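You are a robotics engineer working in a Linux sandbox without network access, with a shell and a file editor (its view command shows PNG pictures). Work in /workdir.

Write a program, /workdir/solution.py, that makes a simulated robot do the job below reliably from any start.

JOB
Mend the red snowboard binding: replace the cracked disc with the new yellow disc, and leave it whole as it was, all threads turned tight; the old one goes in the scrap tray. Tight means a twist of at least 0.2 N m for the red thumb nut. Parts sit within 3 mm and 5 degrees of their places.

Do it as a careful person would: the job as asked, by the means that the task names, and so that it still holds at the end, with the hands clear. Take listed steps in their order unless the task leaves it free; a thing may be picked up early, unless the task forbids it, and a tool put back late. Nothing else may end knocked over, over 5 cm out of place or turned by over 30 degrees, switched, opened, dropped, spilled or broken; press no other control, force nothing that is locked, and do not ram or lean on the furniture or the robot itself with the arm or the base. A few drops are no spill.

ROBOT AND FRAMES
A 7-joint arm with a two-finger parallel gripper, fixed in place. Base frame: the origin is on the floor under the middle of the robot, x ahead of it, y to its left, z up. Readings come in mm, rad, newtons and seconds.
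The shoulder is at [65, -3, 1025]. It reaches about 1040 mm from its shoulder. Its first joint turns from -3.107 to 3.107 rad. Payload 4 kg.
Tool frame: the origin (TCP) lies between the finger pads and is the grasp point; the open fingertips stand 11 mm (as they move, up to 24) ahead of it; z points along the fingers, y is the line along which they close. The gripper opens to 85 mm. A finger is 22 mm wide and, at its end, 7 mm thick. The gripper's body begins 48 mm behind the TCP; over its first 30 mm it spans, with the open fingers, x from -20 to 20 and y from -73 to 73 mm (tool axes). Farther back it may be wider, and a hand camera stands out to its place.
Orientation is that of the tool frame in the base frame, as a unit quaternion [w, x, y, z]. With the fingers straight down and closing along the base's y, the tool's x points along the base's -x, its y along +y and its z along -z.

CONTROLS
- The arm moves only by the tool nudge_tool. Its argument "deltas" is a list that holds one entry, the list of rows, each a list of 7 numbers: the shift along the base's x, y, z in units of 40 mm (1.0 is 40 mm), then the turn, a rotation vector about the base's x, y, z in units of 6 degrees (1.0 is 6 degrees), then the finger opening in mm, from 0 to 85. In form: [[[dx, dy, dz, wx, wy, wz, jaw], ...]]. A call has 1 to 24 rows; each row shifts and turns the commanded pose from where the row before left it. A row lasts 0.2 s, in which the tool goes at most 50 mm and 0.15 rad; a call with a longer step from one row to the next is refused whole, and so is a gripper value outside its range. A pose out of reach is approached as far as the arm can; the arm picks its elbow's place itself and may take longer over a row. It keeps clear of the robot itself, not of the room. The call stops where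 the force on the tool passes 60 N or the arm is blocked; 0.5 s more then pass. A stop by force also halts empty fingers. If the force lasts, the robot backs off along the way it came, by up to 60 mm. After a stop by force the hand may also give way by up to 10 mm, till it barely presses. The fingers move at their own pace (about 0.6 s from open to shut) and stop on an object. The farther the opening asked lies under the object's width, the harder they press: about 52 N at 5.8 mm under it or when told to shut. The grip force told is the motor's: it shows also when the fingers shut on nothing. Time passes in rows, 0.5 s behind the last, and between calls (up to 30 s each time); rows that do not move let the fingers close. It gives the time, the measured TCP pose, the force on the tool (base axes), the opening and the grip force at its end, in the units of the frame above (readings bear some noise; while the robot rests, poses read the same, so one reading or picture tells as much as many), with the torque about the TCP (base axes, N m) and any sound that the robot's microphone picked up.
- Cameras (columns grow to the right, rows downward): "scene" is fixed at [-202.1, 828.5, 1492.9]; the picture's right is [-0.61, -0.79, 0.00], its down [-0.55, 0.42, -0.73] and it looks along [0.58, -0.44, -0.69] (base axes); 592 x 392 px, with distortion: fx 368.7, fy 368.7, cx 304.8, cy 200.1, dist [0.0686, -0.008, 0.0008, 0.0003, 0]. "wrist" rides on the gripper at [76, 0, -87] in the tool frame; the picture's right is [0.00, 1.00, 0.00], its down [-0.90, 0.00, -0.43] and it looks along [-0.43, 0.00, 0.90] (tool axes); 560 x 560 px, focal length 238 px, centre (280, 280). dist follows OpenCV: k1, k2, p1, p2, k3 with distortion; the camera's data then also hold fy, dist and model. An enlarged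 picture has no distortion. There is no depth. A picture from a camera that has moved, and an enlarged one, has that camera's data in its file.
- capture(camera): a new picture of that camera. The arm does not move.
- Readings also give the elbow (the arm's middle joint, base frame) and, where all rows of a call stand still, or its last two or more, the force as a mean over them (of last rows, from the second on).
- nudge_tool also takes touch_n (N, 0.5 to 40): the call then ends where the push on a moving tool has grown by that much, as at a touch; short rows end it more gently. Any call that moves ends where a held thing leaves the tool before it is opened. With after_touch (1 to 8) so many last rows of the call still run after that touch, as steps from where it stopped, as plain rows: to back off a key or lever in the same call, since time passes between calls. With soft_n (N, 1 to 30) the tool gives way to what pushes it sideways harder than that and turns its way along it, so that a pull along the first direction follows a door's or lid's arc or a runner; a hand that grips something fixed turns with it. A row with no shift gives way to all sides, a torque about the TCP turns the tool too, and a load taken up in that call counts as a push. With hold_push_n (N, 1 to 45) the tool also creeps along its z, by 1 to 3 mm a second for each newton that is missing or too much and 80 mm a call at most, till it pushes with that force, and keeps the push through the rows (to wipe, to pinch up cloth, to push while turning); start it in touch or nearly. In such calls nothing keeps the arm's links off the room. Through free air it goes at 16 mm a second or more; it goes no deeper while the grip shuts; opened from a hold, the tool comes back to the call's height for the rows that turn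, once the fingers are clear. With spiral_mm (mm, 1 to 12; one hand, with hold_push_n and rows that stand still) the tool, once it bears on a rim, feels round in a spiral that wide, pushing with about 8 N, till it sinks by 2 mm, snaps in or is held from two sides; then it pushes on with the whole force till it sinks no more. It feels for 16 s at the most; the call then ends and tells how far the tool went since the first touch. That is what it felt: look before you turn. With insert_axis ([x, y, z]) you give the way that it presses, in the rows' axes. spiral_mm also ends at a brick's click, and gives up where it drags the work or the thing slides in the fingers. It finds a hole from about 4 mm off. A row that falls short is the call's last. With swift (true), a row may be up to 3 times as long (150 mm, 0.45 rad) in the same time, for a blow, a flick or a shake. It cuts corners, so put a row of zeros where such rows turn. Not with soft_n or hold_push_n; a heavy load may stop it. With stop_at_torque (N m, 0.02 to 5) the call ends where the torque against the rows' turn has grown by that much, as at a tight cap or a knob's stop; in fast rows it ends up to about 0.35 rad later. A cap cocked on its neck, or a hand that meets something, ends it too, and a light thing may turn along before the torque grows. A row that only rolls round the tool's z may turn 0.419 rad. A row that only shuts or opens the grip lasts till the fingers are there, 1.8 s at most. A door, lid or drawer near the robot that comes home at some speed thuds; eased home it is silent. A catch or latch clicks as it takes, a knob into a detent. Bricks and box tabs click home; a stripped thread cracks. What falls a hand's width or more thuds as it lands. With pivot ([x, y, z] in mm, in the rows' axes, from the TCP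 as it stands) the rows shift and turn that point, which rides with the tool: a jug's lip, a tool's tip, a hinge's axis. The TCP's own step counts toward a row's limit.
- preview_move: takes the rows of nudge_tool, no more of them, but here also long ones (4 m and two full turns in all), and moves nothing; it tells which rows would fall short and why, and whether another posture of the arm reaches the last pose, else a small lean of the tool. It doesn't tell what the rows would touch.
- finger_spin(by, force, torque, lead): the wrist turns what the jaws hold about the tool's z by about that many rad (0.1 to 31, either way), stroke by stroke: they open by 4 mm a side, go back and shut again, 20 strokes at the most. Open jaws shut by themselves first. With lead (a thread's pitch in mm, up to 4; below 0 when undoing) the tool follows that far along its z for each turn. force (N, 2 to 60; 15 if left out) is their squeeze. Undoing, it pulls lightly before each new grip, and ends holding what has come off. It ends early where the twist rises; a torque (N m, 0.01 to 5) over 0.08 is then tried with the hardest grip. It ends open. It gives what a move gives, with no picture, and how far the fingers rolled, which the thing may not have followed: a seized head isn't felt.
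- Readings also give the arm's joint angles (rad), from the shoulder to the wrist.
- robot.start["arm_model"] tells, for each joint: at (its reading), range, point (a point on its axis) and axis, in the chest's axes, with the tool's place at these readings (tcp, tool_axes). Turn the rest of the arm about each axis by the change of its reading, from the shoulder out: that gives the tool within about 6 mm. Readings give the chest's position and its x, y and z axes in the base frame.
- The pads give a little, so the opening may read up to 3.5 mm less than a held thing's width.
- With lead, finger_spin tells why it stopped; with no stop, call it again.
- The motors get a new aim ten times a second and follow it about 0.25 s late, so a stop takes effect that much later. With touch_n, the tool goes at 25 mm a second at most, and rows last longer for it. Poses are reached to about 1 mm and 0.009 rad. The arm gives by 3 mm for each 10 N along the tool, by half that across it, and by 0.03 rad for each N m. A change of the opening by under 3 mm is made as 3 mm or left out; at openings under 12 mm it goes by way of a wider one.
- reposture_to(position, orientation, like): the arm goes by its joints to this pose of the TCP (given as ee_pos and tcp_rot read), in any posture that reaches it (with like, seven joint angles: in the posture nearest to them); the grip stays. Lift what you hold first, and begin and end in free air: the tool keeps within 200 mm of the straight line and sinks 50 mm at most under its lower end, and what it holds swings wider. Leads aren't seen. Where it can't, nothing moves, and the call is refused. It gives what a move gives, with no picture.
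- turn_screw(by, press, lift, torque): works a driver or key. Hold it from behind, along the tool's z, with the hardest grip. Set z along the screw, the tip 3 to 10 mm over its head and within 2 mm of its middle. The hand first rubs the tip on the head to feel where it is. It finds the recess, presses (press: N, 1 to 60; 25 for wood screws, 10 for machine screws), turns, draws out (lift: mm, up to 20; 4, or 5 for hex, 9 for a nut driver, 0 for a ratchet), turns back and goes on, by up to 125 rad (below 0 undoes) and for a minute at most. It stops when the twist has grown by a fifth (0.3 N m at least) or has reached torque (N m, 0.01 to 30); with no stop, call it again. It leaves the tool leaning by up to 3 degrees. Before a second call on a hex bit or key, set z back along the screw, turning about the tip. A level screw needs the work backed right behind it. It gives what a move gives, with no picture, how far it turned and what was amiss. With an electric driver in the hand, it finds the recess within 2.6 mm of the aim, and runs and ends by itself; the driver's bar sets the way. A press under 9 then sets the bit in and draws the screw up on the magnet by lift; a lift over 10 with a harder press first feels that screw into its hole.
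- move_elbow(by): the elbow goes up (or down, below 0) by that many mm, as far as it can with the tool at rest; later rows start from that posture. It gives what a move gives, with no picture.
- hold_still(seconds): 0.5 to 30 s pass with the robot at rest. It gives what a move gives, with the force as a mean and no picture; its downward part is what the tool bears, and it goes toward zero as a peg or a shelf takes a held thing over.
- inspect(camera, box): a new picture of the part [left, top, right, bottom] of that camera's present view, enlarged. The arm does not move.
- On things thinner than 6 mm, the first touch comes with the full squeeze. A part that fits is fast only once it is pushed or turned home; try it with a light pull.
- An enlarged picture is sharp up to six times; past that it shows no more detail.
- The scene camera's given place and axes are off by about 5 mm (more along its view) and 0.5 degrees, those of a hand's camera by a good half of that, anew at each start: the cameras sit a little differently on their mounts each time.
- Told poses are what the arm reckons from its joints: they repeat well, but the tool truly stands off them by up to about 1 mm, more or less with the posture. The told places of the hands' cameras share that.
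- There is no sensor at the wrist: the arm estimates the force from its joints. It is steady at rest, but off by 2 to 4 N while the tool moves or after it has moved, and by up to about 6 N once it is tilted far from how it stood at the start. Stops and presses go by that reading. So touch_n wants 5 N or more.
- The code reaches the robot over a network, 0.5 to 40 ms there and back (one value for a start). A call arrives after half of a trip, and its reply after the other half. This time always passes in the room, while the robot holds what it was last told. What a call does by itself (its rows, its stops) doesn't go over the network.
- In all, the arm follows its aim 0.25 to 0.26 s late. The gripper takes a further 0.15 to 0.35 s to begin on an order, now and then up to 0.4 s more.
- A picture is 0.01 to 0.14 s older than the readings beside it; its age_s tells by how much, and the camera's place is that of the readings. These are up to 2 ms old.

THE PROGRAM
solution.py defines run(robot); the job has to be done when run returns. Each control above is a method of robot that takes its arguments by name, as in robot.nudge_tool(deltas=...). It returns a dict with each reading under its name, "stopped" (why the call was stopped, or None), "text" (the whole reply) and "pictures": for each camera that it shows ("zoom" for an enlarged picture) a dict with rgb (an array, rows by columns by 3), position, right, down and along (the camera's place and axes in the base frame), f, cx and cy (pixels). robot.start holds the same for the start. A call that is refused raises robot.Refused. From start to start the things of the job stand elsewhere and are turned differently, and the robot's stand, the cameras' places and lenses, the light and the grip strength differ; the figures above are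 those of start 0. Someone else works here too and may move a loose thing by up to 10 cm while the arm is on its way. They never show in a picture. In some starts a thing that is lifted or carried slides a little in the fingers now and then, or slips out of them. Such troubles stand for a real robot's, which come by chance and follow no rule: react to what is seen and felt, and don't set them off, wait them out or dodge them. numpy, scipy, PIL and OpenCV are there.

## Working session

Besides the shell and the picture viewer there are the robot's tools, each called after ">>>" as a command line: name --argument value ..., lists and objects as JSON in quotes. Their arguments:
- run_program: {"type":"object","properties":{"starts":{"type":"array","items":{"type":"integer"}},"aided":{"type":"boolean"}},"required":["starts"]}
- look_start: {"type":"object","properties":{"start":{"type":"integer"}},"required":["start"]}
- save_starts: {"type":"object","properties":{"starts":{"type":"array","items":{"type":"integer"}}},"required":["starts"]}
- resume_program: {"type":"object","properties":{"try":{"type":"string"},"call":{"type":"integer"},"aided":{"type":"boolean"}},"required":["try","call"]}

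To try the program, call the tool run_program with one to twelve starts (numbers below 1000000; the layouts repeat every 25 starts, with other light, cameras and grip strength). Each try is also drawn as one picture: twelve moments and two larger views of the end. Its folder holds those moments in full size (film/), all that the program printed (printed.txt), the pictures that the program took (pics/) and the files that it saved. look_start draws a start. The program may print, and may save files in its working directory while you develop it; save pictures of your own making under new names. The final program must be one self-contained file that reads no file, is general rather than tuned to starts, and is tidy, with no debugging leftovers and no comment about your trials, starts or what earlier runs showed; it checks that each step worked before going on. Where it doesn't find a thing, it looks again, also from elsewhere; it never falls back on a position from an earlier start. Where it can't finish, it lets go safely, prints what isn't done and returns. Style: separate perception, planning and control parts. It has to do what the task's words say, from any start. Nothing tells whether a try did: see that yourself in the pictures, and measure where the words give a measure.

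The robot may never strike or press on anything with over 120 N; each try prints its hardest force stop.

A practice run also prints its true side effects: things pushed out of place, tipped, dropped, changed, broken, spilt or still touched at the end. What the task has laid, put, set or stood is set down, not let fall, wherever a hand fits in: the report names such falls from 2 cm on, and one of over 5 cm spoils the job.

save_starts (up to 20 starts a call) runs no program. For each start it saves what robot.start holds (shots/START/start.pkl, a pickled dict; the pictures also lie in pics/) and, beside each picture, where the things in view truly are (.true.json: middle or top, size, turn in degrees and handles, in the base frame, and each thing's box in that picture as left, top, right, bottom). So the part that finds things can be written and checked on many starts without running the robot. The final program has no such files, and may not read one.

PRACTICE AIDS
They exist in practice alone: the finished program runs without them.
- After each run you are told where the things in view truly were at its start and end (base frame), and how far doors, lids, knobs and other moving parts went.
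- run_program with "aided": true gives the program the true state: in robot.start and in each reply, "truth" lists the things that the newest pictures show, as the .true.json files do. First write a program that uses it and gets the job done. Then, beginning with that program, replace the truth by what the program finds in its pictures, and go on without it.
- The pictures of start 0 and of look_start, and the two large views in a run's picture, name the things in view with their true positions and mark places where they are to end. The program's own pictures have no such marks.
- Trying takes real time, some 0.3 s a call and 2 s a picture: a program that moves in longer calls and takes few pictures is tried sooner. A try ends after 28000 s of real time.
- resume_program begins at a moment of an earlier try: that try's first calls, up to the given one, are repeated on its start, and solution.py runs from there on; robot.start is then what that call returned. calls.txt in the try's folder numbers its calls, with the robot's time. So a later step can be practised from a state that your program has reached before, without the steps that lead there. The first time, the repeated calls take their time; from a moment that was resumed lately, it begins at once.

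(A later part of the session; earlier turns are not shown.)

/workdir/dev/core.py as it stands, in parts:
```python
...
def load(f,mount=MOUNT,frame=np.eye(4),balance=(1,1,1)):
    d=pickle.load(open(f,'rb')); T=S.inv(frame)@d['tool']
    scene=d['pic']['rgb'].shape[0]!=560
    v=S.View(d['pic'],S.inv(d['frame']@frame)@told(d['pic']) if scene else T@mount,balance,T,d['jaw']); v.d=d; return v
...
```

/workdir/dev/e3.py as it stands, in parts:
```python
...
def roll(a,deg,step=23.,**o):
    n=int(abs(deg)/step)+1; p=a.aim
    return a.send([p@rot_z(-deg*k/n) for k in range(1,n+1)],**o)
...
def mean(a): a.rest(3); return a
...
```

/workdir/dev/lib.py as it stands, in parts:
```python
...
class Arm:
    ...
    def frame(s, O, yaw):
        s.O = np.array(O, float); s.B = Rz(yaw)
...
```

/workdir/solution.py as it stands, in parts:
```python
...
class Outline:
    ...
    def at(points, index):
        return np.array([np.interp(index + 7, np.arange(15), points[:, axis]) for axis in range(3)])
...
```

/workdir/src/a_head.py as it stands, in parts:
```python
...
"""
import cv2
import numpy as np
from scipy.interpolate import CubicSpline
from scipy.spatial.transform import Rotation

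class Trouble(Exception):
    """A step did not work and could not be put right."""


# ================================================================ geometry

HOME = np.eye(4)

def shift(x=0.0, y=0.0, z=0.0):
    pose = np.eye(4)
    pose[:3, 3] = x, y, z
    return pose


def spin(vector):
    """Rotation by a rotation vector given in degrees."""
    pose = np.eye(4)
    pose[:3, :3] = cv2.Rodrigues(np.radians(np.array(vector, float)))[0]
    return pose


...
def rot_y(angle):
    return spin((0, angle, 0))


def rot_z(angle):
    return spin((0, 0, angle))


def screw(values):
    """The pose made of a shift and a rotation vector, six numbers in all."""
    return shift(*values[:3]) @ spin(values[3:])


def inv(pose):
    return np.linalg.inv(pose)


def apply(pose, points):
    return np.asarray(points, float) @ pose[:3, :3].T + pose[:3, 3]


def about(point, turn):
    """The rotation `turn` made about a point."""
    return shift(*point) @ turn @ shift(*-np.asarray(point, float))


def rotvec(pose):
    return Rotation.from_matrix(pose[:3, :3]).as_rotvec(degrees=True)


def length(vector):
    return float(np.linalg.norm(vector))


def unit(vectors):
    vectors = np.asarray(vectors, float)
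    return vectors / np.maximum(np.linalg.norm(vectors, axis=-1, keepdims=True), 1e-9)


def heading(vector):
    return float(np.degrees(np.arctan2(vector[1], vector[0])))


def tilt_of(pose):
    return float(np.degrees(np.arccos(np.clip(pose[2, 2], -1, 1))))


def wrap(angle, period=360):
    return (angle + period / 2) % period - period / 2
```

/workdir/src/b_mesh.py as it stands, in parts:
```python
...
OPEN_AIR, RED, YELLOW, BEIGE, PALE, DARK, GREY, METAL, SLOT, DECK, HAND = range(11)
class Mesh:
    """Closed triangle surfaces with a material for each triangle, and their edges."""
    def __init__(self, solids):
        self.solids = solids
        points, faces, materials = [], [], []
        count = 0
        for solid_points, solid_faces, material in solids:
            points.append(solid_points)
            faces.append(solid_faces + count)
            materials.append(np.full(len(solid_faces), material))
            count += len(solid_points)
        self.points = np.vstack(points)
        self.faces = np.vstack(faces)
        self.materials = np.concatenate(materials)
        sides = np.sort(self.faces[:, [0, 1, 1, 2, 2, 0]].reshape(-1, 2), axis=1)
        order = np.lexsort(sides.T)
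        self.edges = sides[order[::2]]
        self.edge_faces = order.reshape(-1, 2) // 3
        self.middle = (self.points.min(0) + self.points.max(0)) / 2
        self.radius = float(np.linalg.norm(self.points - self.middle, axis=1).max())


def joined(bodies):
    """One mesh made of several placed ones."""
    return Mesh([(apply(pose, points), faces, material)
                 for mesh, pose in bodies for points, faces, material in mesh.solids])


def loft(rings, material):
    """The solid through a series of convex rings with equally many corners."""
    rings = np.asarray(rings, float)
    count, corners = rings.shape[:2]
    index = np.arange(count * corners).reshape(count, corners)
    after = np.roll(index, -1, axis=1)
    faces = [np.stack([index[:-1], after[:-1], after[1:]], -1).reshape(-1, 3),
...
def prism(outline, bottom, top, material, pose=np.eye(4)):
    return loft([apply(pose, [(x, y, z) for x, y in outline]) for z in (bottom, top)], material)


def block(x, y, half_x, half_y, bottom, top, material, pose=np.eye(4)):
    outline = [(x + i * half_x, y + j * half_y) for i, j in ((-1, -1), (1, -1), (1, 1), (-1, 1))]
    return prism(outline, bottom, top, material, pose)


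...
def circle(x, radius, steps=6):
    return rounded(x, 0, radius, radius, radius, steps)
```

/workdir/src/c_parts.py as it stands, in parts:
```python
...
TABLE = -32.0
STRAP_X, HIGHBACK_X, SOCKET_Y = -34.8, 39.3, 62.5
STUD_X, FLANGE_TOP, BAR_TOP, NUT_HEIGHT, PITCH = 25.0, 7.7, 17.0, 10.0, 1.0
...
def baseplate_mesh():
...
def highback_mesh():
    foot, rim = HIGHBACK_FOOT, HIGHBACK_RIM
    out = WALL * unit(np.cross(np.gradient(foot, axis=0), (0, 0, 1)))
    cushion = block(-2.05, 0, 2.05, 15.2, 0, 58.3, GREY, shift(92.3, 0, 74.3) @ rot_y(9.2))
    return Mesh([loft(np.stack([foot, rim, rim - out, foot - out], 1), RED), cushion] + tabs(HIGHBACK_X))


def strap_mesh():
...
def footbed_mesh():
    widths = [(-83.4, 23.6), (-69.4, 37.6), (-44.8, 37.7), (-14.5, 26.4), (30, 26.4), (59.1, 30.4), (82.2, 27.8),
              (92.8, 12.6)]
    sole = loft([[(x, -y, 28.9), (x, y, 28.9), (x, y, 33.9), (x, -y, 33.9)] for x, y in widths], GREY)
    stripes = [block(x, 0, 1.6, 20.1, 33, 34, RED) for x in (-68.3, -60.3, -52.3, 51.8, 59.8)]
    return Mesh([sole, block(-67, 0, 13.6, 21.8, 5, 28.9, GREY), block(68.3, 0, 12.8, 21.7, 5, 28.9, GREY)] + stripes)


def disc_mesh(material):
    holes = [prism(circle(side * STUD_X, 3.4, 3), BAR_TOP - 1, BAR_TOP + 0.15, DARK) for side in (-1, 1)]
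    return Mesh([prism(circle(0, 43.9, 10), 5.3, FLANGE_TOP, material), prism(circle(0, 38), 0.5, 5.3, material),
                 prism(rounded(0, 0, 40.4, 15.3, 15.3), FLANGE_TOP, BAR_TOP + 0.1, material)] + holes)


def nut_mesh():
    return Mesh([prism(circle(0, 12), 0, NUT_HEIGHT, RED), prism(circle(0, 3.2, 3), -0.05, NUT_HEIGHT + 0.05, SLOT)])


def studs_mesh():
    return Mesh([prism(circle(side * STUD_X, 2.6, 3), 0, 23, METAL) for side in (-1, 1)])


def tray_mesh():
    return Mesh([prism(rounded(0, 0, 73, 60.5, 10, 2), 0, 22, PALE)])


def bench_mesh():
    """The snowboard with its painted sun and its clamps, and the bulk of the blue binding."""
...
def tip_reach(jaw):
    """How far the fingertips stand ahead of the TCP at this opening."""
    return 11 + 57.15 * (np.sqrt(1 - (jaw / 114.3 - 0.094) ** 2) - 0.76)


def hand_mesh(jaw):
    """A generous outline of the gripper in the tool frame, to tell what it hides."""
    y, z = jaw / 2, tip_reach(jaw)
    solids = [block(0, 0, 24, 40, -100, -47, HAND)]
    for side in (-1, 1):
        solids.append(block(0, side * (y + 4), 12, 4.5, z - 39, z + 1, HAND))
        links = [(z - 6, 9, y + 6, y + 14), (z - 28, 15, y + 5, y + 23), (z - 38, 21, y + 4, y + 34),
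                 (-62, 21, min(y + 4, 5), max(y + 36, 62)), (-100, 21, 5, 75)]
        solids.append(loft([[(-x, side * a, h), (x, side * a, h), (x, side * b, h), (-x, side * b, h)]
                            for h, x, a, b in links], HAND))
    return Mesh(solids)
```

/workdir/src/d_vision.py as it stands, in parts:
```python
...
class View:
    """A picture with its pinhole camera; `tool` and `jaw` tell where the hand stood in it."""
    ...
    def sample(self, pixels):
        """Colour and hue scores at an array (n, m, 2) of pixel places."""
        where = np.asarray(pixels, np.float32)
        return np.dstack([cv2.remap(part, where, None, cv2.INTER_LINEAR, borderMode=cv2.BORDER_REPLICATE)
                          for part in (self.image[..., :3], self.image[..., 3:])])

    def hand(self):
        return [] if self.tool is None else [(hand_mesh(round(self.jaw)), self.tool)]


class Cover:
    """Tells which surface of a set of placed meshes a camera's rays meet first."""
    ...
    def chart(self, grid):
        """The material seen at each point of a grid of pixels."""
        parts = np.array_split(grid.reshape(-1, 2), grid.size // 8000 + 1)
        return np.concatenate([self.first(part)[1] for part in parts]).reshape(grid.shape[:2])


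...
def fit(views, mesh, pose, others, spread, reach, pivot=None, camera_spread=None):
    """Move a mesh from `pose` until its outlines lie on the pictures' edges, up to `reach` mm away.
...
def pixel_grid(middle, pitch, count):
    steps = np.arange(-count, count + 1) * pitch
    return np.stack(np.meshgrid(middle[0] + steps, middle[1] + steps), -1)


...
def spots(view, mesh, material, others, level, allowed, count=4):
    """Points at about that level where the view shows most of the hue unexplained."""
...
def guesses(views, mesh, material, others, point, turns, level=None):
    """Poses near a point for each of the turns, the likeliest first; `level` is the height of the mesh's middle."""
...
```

```bash
cd /workdir; git add -A src dev >/dev/null 2>&1; git commit -qm "layers so far" ; 
python3 - <<'E'
import re
p='src/a_head.py'; t=open(p).read()
t=t.replace('''import cv2
import numpy as np
from scipy.interpolate import CubicSpline
''','''from collections import namedtuple
from functools import cached_property, lru_cache

import cv2
import numpy as np
from scipy.interpolate import CubicSpline
from scipy.spatial import cKDTree
''')
t=t.replace('''    """A step did not work and could not be put right."""
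''','''    """A step did not work and could not be put right."""


class Slipped(Exception):
    """The part is no longer in the fingers."""
''')
t+='''

def raised(pose, height):
    return shift(0, 0, height) @ pose


def backed(tool, distance):
    return tool @ shift(0, 0, -distance)


def apart(first, second, point=(0, 0, 0)):
    """How far two poses differ: in mm at a point of theirs, and in degrees."""
    return length(apply(first, point) - apply(second, point)), length(rotvec(first @ inv(second)))
'''
open(p,'w').write(t)

p='src/b_mesh.py'; t=open(p).read()
t=t.replace('''        self.radius = float(np.linalg.norm(self.points - self.middle, axis=1).max())
''','''        self.radius = float(np.linalg.norm(self.points - self.middle, axis=1).max())

    @cached_property
    def cloud(self):
        """Points all over the surface, about 3 mm apart."""
        points = []
        for a, b, c in self.points[self.faces]:
            u, v = (np.linspace(0, 1, int(length(side) / 2.5) + 2) for side in (b - a, c - a))
            u, v = np.meshgrid(u, v)
            points += [a + np.outer(u[u + v <= 1], b - a) + np.outer(v[u + v <= 1], c - a),
                       np.linspace(b, c, int(length(c - b) / 2.5) + 2)]
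        points = np.vstack(points)
        cells = np.round(points / 2.5).astype(np.int64) @ (1, 1 << 12, 1 << 24)
        return points[np.unique(cells, return_index=True)[1]]
''')
open(p,'w').write(t)

p='src/c_parts.py'; t=open(p).read()
t=t[:t.index('def hand_mesh')]+'''@lru_cache(maxsize=None)
def hand_mesh(jaw, spare=0):
    """The gripper at this opening in the tool frame, with some mm to spare all round."""
    y, z = jaw / 2, tip_reach(jaw)
    solids = [block(0, 0, 23 + spare, 39 + spare, -100, spare - 48, HAND)]
    links = [(z - 10 + 4 * spare, 8, y + 6, y + 9 + 3 * spare), (z - 28, 14, y + 5, y + 21), (z - 38, 20, y + 4, y + 32),
             (-62, 20, min(y + 4, 5), max(y + 34, 60)), (-100, 20, 5, 73)]
    for side in (-1, 1):
        solids.append(block(0, side * (y + 3.5 + spare / 2), 11 + spare, 3.5 + spare, z - 38, z + spare, HAND))
        solids.append(loft([[(i * (x + spare), side * edge, h) for i, edge in
                             ((-1, inner), (1, inner), (1, outer + 2 * spare), (-1, outer + 2 * spare))]
                            for h, x, inner, outer in links], HAND))
    return Mesh(solids)


def wrist_mesh():
    """The camera and the arm's last links, in the tool frame."""
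    return Mesh([block(50, 0, 50, 46, -130, -72, HAND), prism(circle(0, 50, 3), -360, -80, HAND)])
'''
open(p,'w').write(t)

p='src/d_vision.py'; t=open(p).read()
t=t.replace("hand_mesh(round(self.jaw)), self.tool","hand_mesh(round(self.jaw), 1), self.tool")
open(p,'w').write(t)
E
cat > src/cc_grips.py <<'E'
# ================================================================ the parts and the ways to hold them

DOWNWARD = np.diag([1.0, -1.0, -1.0, 1.0])
Grip = namedtuple("Grip", "pose width opening cost")


def hand_pose(point, facing, tilt=0.0):
    """Fingers down with the camera's side toward `facing`, the tips swung that way by `tilt`."""
    return shift(*point) @ rot_z(facing) @ rot_y(-tilt) @ DOWNWARD


def swung(pose, width, opening, swings, cost=0):
    """A grip, also swung about the line along which the fingers close, and with the camera on the other side."""
    return [Grip(pose @ about((0, 0, 5), rot_y(swing)) @ rot_z(flip), width, opening, cost + abs(swing) + flip / 20)
            for swing in swings for flip in (0, 180)]


def low_grip(floor, facing, tilt, width, opening, cost):
    """A grip on something low, with the pads' lowest corner at the height `floor`."""
    pose = hand_pose((0, 0, floor), facing, tilt) @ shift(np.clip(tilt / 2.5, -10, 10), 0, -tip_reach(width))
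    return Grip(pose, width, opening, cost + abs(tilt))


def strap_grips():
    return swung(hand_pose((STRAP_X, 0, 90), 90), 43.5, 62, (0, -15, 15, -30, 30, -45, 45))


def highback_grips():
    grips = []
    for side in (1, -1):
        wing = shift(89.3, -36.7 * side, 112.6) @ spin((23.4 * side, -4.7, 0)) @ hand_pose((0, 0, 0), 62 * side)
        grips += swung(wing, 6, 30, (0, -8, 8, -16, 16, -30, 30, -45, 45), cost=1 - side)
    return grips


def footbed_grips():
    return swung(hand_pose((10, 0, 37), 0), 54, 74, (0, -15, 15, -30, 30, -45, 45))


def disc_grips():
    tilts = (0, 10, 20, 25, 30, 35, 40, 45, 50, -15, -30)
    return ([low_grip(FLANGE_TOP + 1, facing, tilt, 30, 48, 0) for facing in (0, 180) for tilt in tilts]
            + [low_grip(FLANGE_TOP - 0.5, facing + askew, tilt, 80, 85, 20 + abs(askew))
               for facing in (90, 270) for askew in (0, -15, 15) for tilt in tilts])


def nut_grips():
    return [low_grip(1.8, facing, tilt, 24, 36, 0) for facing in range(0, 360, 30) for tilt in (0, 20, 35, 45, -20, -45)]


class Part:
    """A thing of the job, where it belongs, and what is known of it now."""

    def __init__(self, name, mesh, material, pose=HOME, grips=(), homes=(HOME,), park=None, entry=0.0):
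        self.name, self.mesh, self.material = name, mesh, material
        self.grips = sorted(grips, key=lambda grip: grip.cost)
        self.homes, self.park = list(homes), park
        self.entry = entry      # how high over its place it first meets what takes it
        self.pose = pose        # None while it has not been found
        self.fast = pose is not None
        self.sighting = None    # a grip, and how far a fit from there is off

    @property
    def middle(self):
        return apply(self.pose, self.mesh.middle)


class Bench:
    """All that is known of the workplace."""

    def __init__(self):
        self.board = Part("board", joined([(bench_mesh(), HOME), (studs_mesh(), HOME)]), DECK)
        self.baseplate = Part("baseplate", baseplate_mesh(), RED)
        self.strap = Part("strap", strap_mesh(), RED, grips=strap_grips(), park=shift(105, -160, -18.2), entry=15)
        self.highback = Part("highback", highback_mesh(), RED, grips=highback_grips(),
                             park=shift(-152.7, -160, -35.5), entry=15)
        self.footbed = Part("footbed", footbed_mesh(), RED, grips=footbed_grips(), park=shift(0, 135, -5), entry=9)
        self.nuts = [Part("thumb nut", nut_mesh(), RED, shift(x, 0, BAR_TOP), nut_grips(),
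                          [shift(x, 0, BAR_TOP) @ rot_z(yaw) for yaw in range(0, 360, 30)], shift(5, y, 0), entry=6)
                     for x, y in ((STUD_X, -115), (-STUD_X, -175))]
        self.old_disc = Part("cracked disc", disc_mesh(BEIGE), BEIGE, grips=disc_grips(), entry=23)
        self.new_disc = Part("yellow disc", disc_mesh(YELLOW), YELLOW, None, disc_grips(), (HOME, rot_z(180)), entry=23)
        self.tray = Part("scrap tray", tray_mesh(), PALE, None)
        self.binding = [self.baseplate, self.old_disc, *self.nuts, self.footbed, self.highback, self.strap]
        self.parts = [self.board, *self.binding, self.new_disc, self.tray]

    def bodies(self, *without):
        """The placed meshes of all parts but these."""
        return [(part.mesh, part.pose) for part in self.parts if part.pose is not None and part not in without]
E
cat > src/e_eyes.py <<'E'
ON_LEVEL = [8, 8, 0.3, 0.3, 0.3, 8]
ANYHOW = [10, 10, 10, 15, 15, 15]
IN_FINGERS = [6, 0.7, 6, 2, 8, 2]
SURE = 0.7


def recognise(views, mesh, material, others, point, turns, spread, level=None, tries=4):
    """The best pose of a mesh near a point, starting from the given turns, and how well it agrees."""
    fits = [fit(views, mesh, pose, others, spread, mesh.radius / 8 + 2)[:2]
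            for _, pose in guesses(views, mesh, material, others, point, turns, level)[:tries]]
    return max(fits, key=lambda found: found[1])


def find_binding(view, mesh, level, allowed):
    """The pose of the whole binding standing at about that level, or None."""
    yaws = [rot_z(yaw) for yaw in range(0, 360, 15)]
    found = [guesses([view], mesh, RED, [], point, yaws, level + mesh.middle[2])[0]
             for point in spots(view, mesh, RED, [], level + mesh.middle[2], allowed)]
    likeness, pose = max(found, key=lambda guess: guess[0], default=(0, None))
    return fit([view], mesh, pose, [], [20, 20, 10, 0.05, 0.05, 10], 15)[0] if likeness > 0.55 else None


def find_in_hand(view, mesh, pose, others):
    """The pose of a held mesh that may have slid and swung from `pose`, and how well it agrees."""
    best = (pose, 0.0)
    for swing in (0, 7, -7, 15, -15):
        for slide in (0, 7):
            start = shift(0, 0, -slide) @ view.tool @ rot_y(swing) @ inv(view.tool) @ pose
            found = fit([view], mesh, start, others, IN_FINGERS, 5, pivot=view.tool)[:2]
            best = max(best, found, key=lambda found: found[1])
            if best[1] > SURE:
                return best
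    return best


def grey_balance(views, bodies):
    """Gains for red, green and blue that make the grey surfaces look grey."""
    colours = []
    for view in views:
        grid = pixel_grid(view.size / 2, 6, 45)
        colours.append(view.sample(grid)[Cover(view, bodies + view.hand()).chart(grid) == GREY, :3])
    grey = np.median(np.vstack(colours), axis=0)
    return grey.mean() / grey


def camera_pose(picture):
    pose = shift(*picture["position"])
    pose[:3, :3] = np.transpose([picture["right"], picture["down"], picture["along"]])
    return pose


class Eyes:
    """Takes pictures and knows where they were taken from."""

    def __init__(self, arm):
        self.arm, self.lens = arm, arm.robot.start["pictures"]["wrist"]
        self.mount = inv(arm.tool) @ camera_pose(self.lens)
        self.balance = np.ones(3)

    def scene(self):
        picture = self.arm.robot.capture(camera="scene")["pictures"]["scene"]
        return View(picture, inv(self.arm.frame) @ camera_pose(picture))

    def wrist(self, points=None, spare=12):
        """The hand camera's whole view, or an enlargement of the points with some mm to spare."""
        self.arm.rest(1)
        camera = self.arm.tool @ self.mount
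        if points is None:
            reply = self.arm.robot.capture(camera="wrist")
        else:
            reply = self.arm.robot.inspect(camera="wrist", box=self.box(apply(inv(camera), points), spare))
        picture = reply["pictures"]["wrist" if points is None else "zoom"]
        return View(picture, camera, self.balance, self.arm.tool, self.arm.width)

    def box(self, local, spare):
        """A square of the view round points given in the camera's frame."""
        size = min(np.shape(self.lens["rgb"])[:2])
        scale = self.lens["f"] / np.maximum(local[:, 2:], 30)
        pixels = local[:, :2] * scale + (self.lens["cx"], self.lens["cy"])
        low, high = np.clip((pixels - spare * scale).min(0), 0, size), np.clip((pixels + spare * scale).max(0), 0, size)
        side = int(np.clip((high - low).max(), size / 6, size - 2))
        corner = np.clip((low + high - side) / 2, 0, size - side).astype(int).tolist()
        return corner + [corner[0] + side, corner[1] + side]
E
cat > src/f_plan.py <<'E'
# ================================================================ planning

UPPER_ARM, FOREARM, WRIST_TO_TCP = 420.7, 314.5, 309.5
LONGEST_SPAN, EASY_SPAN, WIDEST_TWIST = 722.0, 705.0, 160.0
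STAND_OFF = 45.0
Transfer = namedtuple("Transfer", "grip goal cost")


def lean_and_facing(pose):
    """Splits a tool's orientation into a lean away from straight down and a heading."""
    lean = unit(np.cross((0, 0, -1), pose[:3, 2])) * tilt_of(pose @ DOWNWARD)
    return lean, heading((spin(-lean) @ pose)[:3, 0])


class Reach:
    """What the arm can do from its post, a point on its first joint's axis level with the shoulder."""

    def __init__(self, post):
        self.post = post

    def outward(self, point):
        return heading(np.subtract(point, self.post))

    def twist(self, tool):
        """How far the camera is turned from pointing away from the robot."""
        return wrap(lean_and_facing(tool)[1] - self.outward(apply(tool, (0, 0, -WRIST_TO_TCP))))

    def strain(self, tool):
        """0 for an easy pose, more for an awkward one, infinite for one out of reach."""
        wrist = apply(tool, (0, 0, -WRIST_TO_TCP)) - self.post
        span = length(wrist)
        if not 280 < span < LONGEST_SPAN or length(wrist[:2]) < 170 or abs(self.twist(tool)) > WIDEST_TWIST + 2:
            return np.inf
        slope = np.arcsin(wrist[2] / span) - np.arccos((span ** 2 + FOREARM ** 2 - UPPER_ARM ** 2) / (2 * span * FOREARM))
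        forearm = np.append(unit(wrist[:2]) * np.cos(slope), np.sin(slope))
        bend = np.degrees(np.arccos(np.clip(forearm @ tool[:3, 2], -1, 1)))
        return max(span - EASY_SPAN, 0) / 4 + abs(self.twist(tool)) / 60 if 12 < bend < 111 else np.inf

    def route(self, start, goal, step):
        """Poses from start to goal, turning the way round that the last joint allows."""
        (lean, facing), (goal_lean, goal_facing) = lean_and_facing(start), lean_and_facing(goal)
        turn = wrap(goal_facing - facing)
        if abs(turn) > 10:
            turn += 360 * round((self.twist(goal) - self.twist(start) - turn) / 360)
        offset = goal[:3, 3] - start[:3, 3]
        count = int(max(length(offset) / step, (abs(turn) + length(goal_lean - lean)) / 8)) + 1
        return [shift(*start[:3, 3] + t * offset) @ spin(lean + t * (goal_lean - lean))
                @ hand_pose((0, 0, 0), facing + t * turn) for t in np.arange(1, count + 1) / count]

    def viewpoint(self, mount, point, distance, sides=(0,), pitches=(-5, -20, 10, 20, 30, 40)):
        """The first tool pose in reach that looks at a point, with the camera turned off outward by one of `sides`."""
        for side in sides:
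            for pitch in pitches:
                tool = hand_pose((0, 0, 0), self.outward(point) + side, pitch + tilt_of(mount))
                tool = shift(*point - apply(tool @ mount, (0, 0, distance))) @ tool
                if self.strain(tool) < np.inf:
                    return tool
        return None


class Room:
    """The space that a set of placed meshes leaves free."""

    CELL, CELLS = 4.0, 500

    def __init__(self, bodies):
        self.points = np.vstack([apply(pose, mesh.cloud) for mesh, pose in bodies])

    @cached_property
    def tree(self):
        return cKDTree(self.points)

    @cached_property
    def heights(self):
        heights = np.full((self.CELLS, self.CELLS), TABLE, np.float32)
        np.maximum.at(heights, self.cells(self.points), self.points[:, 2])
        return heights

    def cells(self, points):
        return tuple(np.clip(points[:, :2] / self.CELL + self.CELLS / 2, 0, self.CELLS - 1).astype(int).T)

    def admits(self, points, gap):
        return points[:, 2].min() > TABLE + gap and np.isinf(self.tree.query(points, distance_upper_bound=gap)[0]).all()

    def safe_height(self, poses, points, margin):
        """How high these poses' origins must lie for points that ride on them to pass over everything."""
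        heights = cv2.dilate(self.heights, np.ones((2 * int(margin / self.CELL) + 1,) * 2, np.uint8))
        needed = [-np.inf]
        for pose in poses:
            placed = apply(pose, points)
            lift = (heights[self.cells(placed)] + margin - placed[:, 2]).max()
            if lift > 0:
                needed.append(pose[2, 3] + lift)
        return max(needed)


class Planner:
    """Chooses grips and ways."""

    def __init__(self, bench, reach):
        self.bench, self.reach, self.wrist = bench, reach, wrist_mesh().cloud[::6]

    def hand(self, jaw):
        return np.vstack([hand_mesh(round(jaw)).cloud, self.wrist])

    def way(self, start, goal, jaw, load=None, hold=None):
        """Corners of a way over everything, as low as is safe; `load` is a part held with the tool at `hold`."""
        room, points, margin = Room(self.bench.bodies(load)), self.hand(jaw)[::3], 14
        if load:
            points, margin = np.vstack([points, apply(inv(hold), load.mesh.cloud)]), 9
        height = room.safe_height([start] + self.reach.route(start, goal, 8), points, margin)
        first, last = (raised(end, height - end[2, 3]) for end in (start, goal)) if height > -np.inf else (start, goal)
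        return [first] * bool(first[2, 3] > start[2, 3] + 0.5) + [last] * bool(last[2, 3] > goal[2, 3] + 0.5) + [goal]

    def strain(self, tool, lift):
        return max(self.reach.strain(pose) for pose in (tool, raised(tool, lift), backed(tool, STAND_OFF)))

    def has_room(self, room, tool, grip):
        """Whether the open hand can come to this pose and shut there."""
        return (room.admits(apply(tool, self.hand(grip.width)), 1.1)
                and all(room.admits(apply(backed(tool, back), self.hand(grip.opening)), 1.5) for back in (0, 20, STAND_OFF)))

    def transfer(self, part, pose, goals, grips=None):
        """The easiest grip with which a part can be brought from a pose to one of the goals, or None."""
        room, options = Room(self.bench.bodies(part)), []
        for grip in grips or part.grips:
            cost = grip.cost + self.strain(pose @ grip.pose, 40)
            if cost < np.inf:
                options += [Transfer(grip, goal, cost + self.strain(goal @ grip.pose, part.entry + 12)) for goal in goals]
        for option in sorted(options, key=lambda option: option.cost):
            if option.cost < np.inf and all(self.has_room(room, end @ option.grip.pose, option.grip)
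                                            for end in (pose, option.goal)):
                return option
        return None
E
cat > src/g_arm.py <<'E'
# ================================================================ control: the arm

class Arm:
    """Moves the tool and keeps the latest readings, all in the frame `self.frame`."""

    GIVE = np.array([0.15, 0.15, 0.3])      # mm per newton, in the tool's axes

    def __init__(self, robot):
        self.robot, self.frame, self.reply = robot, HOME, robot.start
        self.reach = Reach(np.add(self.reply["chest position"], (60, 0, 0)))
        self.aim, self.jaw, self.sounds = self.tool, 85.0, []

    @property
    def tool(self):
        pose = shift(*self.reply["ee_pos"])
        pose[:3, :3] = Rotation.from_quat(np.roll(self.reply["tcp_rot"], -1)).as_matrix()
        return inv(self.frame) @ pose

    @property
    def force(self):
        return self.frame[:3, :3].T @ self.reply["wrist_force"]

    @property
    def width(self):
        return float(self.reply["grip_width"])

    def reframe(self, frame):
        """Go over to a frame given in the present one."""
        self.frame, self.aim = self.frame @ frame, inv(frame) @ self.aim
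        self.reach.post = apply(inv(frame), self.reach.post)

    def note(self, reply):
        """Take in a reply; returns why the call ended early, or None."""
        self.reply = reply
        self.sounds += [line for line in reply["text"].splitlines() if line.startswith("heard")]
        if reply["stopped"]:
            self.aim = self.tool
            if "left the tool" in reply["stopped"]:
                raise Slipped
        return reply["stopped"]

    def heard(self, sound):
        return any(sound in line for line in self.sounds)

    def send(self, poses, **options):
        """Run through the poses; returns why that ended early, or None."""
        for first in range(0, len(poses), 24):
            rows = []
            for pose in poses[first:first + 24]:
                offset, turn = pose[:3, 3] - self.aim[:3, 3], rotvec(pose @ inv(self.aim))
                rows.append([*self.frame[:3, :3] @ offset / 40, *self.frame[:3, :3] @ turn / 6, self.jaw])
                self.aim = pose
            stopped = self.note(self.robot.nudge_tool(deltas=[np.array(rows).tolist()], **options))
            if stopped:
                return stopped
        return None

    def move(self, goal, step=20.0, **options):
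        return self.send(self.reach.route(self.aim, goal, step), **options)

    def rest(self, rows=2, **options):
        return self.send([self.aim] * rows, **options)

    def set_jaw(self, opening):
        self.jaw = float(opening)
        self.rest(1)

    def travel(self, corners, step):
        """Go through free air by way of these poses."""
        poses = []
        for start, corner in zip([self.aim] + corners, corners):
            poses += self.reach.route(start, corner, step) + [corner]
        if self.send(poses):
            self.move(raised(self.aim, 20))
            raise Trouble("something is in the arm's way")
        if np.any(np.greater(apart(self.tool, self.aim), (3, 2))):
            self.settle(corners[-1])

    def settle(self, goal):
        """Come to a pose nearby in free air as exactly as the arm can."""
        self.move(goal)
        for _ in range(3):
            self.rest(1)
            if np.all(np.less(apart(self.tool, goal), (0.45, 0.3))):
                break
            error = inv(goal) @ self.tool
            self.aim = goal @ screw(np.append(error[:3, 3], rotvec(error)) * (1 if apart(self.tool, goal)[0] > 2 else 0.75))
            self.move(goal)

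    def feel(self, goal, force=7):
        """Go slowly toward a pose till something is touched; returns how far short of it the tool is."""
        self.move(goal, 4, touch_n=force)
        return apart(self.tool, goal)[0]

    def ease(self):
        """Give way till the tool no longer presses or pulls."""
        for _ in range(4):
            if length(self.force) < 6:
                break
            self.move(self.aim @ shift(*self.GIVE * (self.force @ self.aim[:3, :3])))
        self.aim = self.tool

    def press(self, most=50):
        """Push down ever harder till something snaps home; returns whether it did."""
        for wanted in (22, 32, 42, most, most, most):
            if self.heard("snap") or self.force[2] > most - 3:
                break
            if self.move(raised(self.aim, -max(wanted - self.force[2], 3) * 0.3), 3):
                break
        self.ease()
        return self.heard("snap")

    def is_held_down(self):
        """Try with a light pull whether what the fingers hold is fast."""
        start, height = self.aim, self.tool[2, 3]
        self.move(raised(start, 5))
        if self.tool[2, 3] > height + 2.5:
            return False
        self.move(start)
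        return True

    def roll_to(self, twist, rise=0.0, **options):
        """Roll the upright tool about its own axis to that twist, rising by `rise` first."""
        start, turn = raised(self.aim, rise), twist - self.reach.twist(self.aim)
        count = int(abs(turn) / 22) + 1
        return self.send([start] + [start @ rot_z(-turn * k / count) for k in range(1, count + 1)], **options)

    def tighten(self, torque):
        """Turn what lies between the fingers clockwise to that torque; returns whether it was reached."""
        for _ in range(4):
            self.note(self.robot.finger_spin(by=15, force=30, torque=torque, lead=PITCH))
            self.aim, self.jaw = self.tool, self.width
            if "torque asked for" in self.reply["text"]:
                return True
        return False
E
cat > src/h_job.py <<'E'
# ================================================================ control: looking, holding and carrying

BENCH_LEVEL = 770.0     # a first guess; the pictures and a touch tell the true height
LOOKOUTS = [(60, 380), (130, 170), (0, 0), (130, -180), (-110, -180), (-110, 170), (100, 560), (0, -400)]
NUT_TORQUE = 0.35


def on_table(points):
    return (points[..., 0] > -200) & (points[..., 0] < 340) & (points[..., 1] > -500) & (points[..., 1] < 650)


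class Worker:
    """Finds parts, takes them, carries them and sets them down, and deals with what goes wrong in that."""

    def __init__(self, robot):
        self.arm, self.bench = Arm(robot), Bench()
        self.reach, self.eyes = self.arm.reach, Eyes(self.arm)
        self.planner = Planner(self.bench, self.reach)
        self.load = self.grip = self.hold = None

    # ---------------------------------------------------------------- moving

    def go(self, goal, jaw=None):
        """Take the tool to a pose, over whatever lies between."""
        widest = self.arm.width if self.load else max(self.arm.width, jaw or 0)
        corners = self.planner.way(self.arm.aim, goal, widest, self.load, self.hold)
        if not self.load and jaw is not None:
            self.arm.jaw = jaw
        self.arm.travel(corners, 25 if self.load else 36)
        self.follow()

    def follow(self):
        """Check that the load is still in the fingers, and note where that puts it."""
        if self.load:
            self.load.pose = self.arm.tool @ inv(self.hold)
            if self.arm.width < max(self.grip.width - 12, 2.5):
                raise Slipped

    def face(self, point, distance, sides=(0, 25, -25), **choices):
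        """Aim the hand camera at a point, if the arm can."""
        tool = self.reach.viewpoint(self.eyes.mount, np.array(point, float), distance, sides, **choices)
        if tool is not None:
            self.go(tool, 85)
        return tool is not None

    # ---------------------------------------------------------------- finding things

    def survey(self):
        """Find the binding, make it the frame of all that follows, and calibrate the hand camera on it."""
        whole = joined([(part.mesh, part.pose) for part in self.bench.binding])
        self.arm.reframe(self.spot_binding(whole))
        self.arm.move(raised(self.arm.aim, max(260 - self.arm.aim[2, 3], 0)))
        side, views = np.sign(self.reach.twist(self.arm.aim)) or 1, []
        for turn, distance, pitch in ((100 * side, 280, -5), (0, 240, -20), (-100 * side, 260, -5)):
            if not self.face((0, 0, 40), distance, (turn, 0.7 * turn), pitches=(pitch, -5, 10, 20)):
                raise Trouble("the binding is out of reach")
            views.append(self.eyes.wrist(whole.points, 12 if views else 50))
            if len(views) == 1:
                turns = [rot_z(yaw) for yaw in (-8, 0, 8)]
                pose = recognise(views, whole, RED, [], whole.middle, turns, [30, 30, 30, 0.05, 0.05, 9], whole.middle[2])[0]
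                self.reframe(pose, views)
        self.calibrate(whole, views, 20)
        self.reframe(shift(0, 0, self.touch_board()), [])
        self.calibrate(whole, [self.moved(view) for view in views], 0.01)
        self.eyes.balance = grey_balance(views, [(whole, HOME)])
E
echo
```

```text
bash: git: command not found
```

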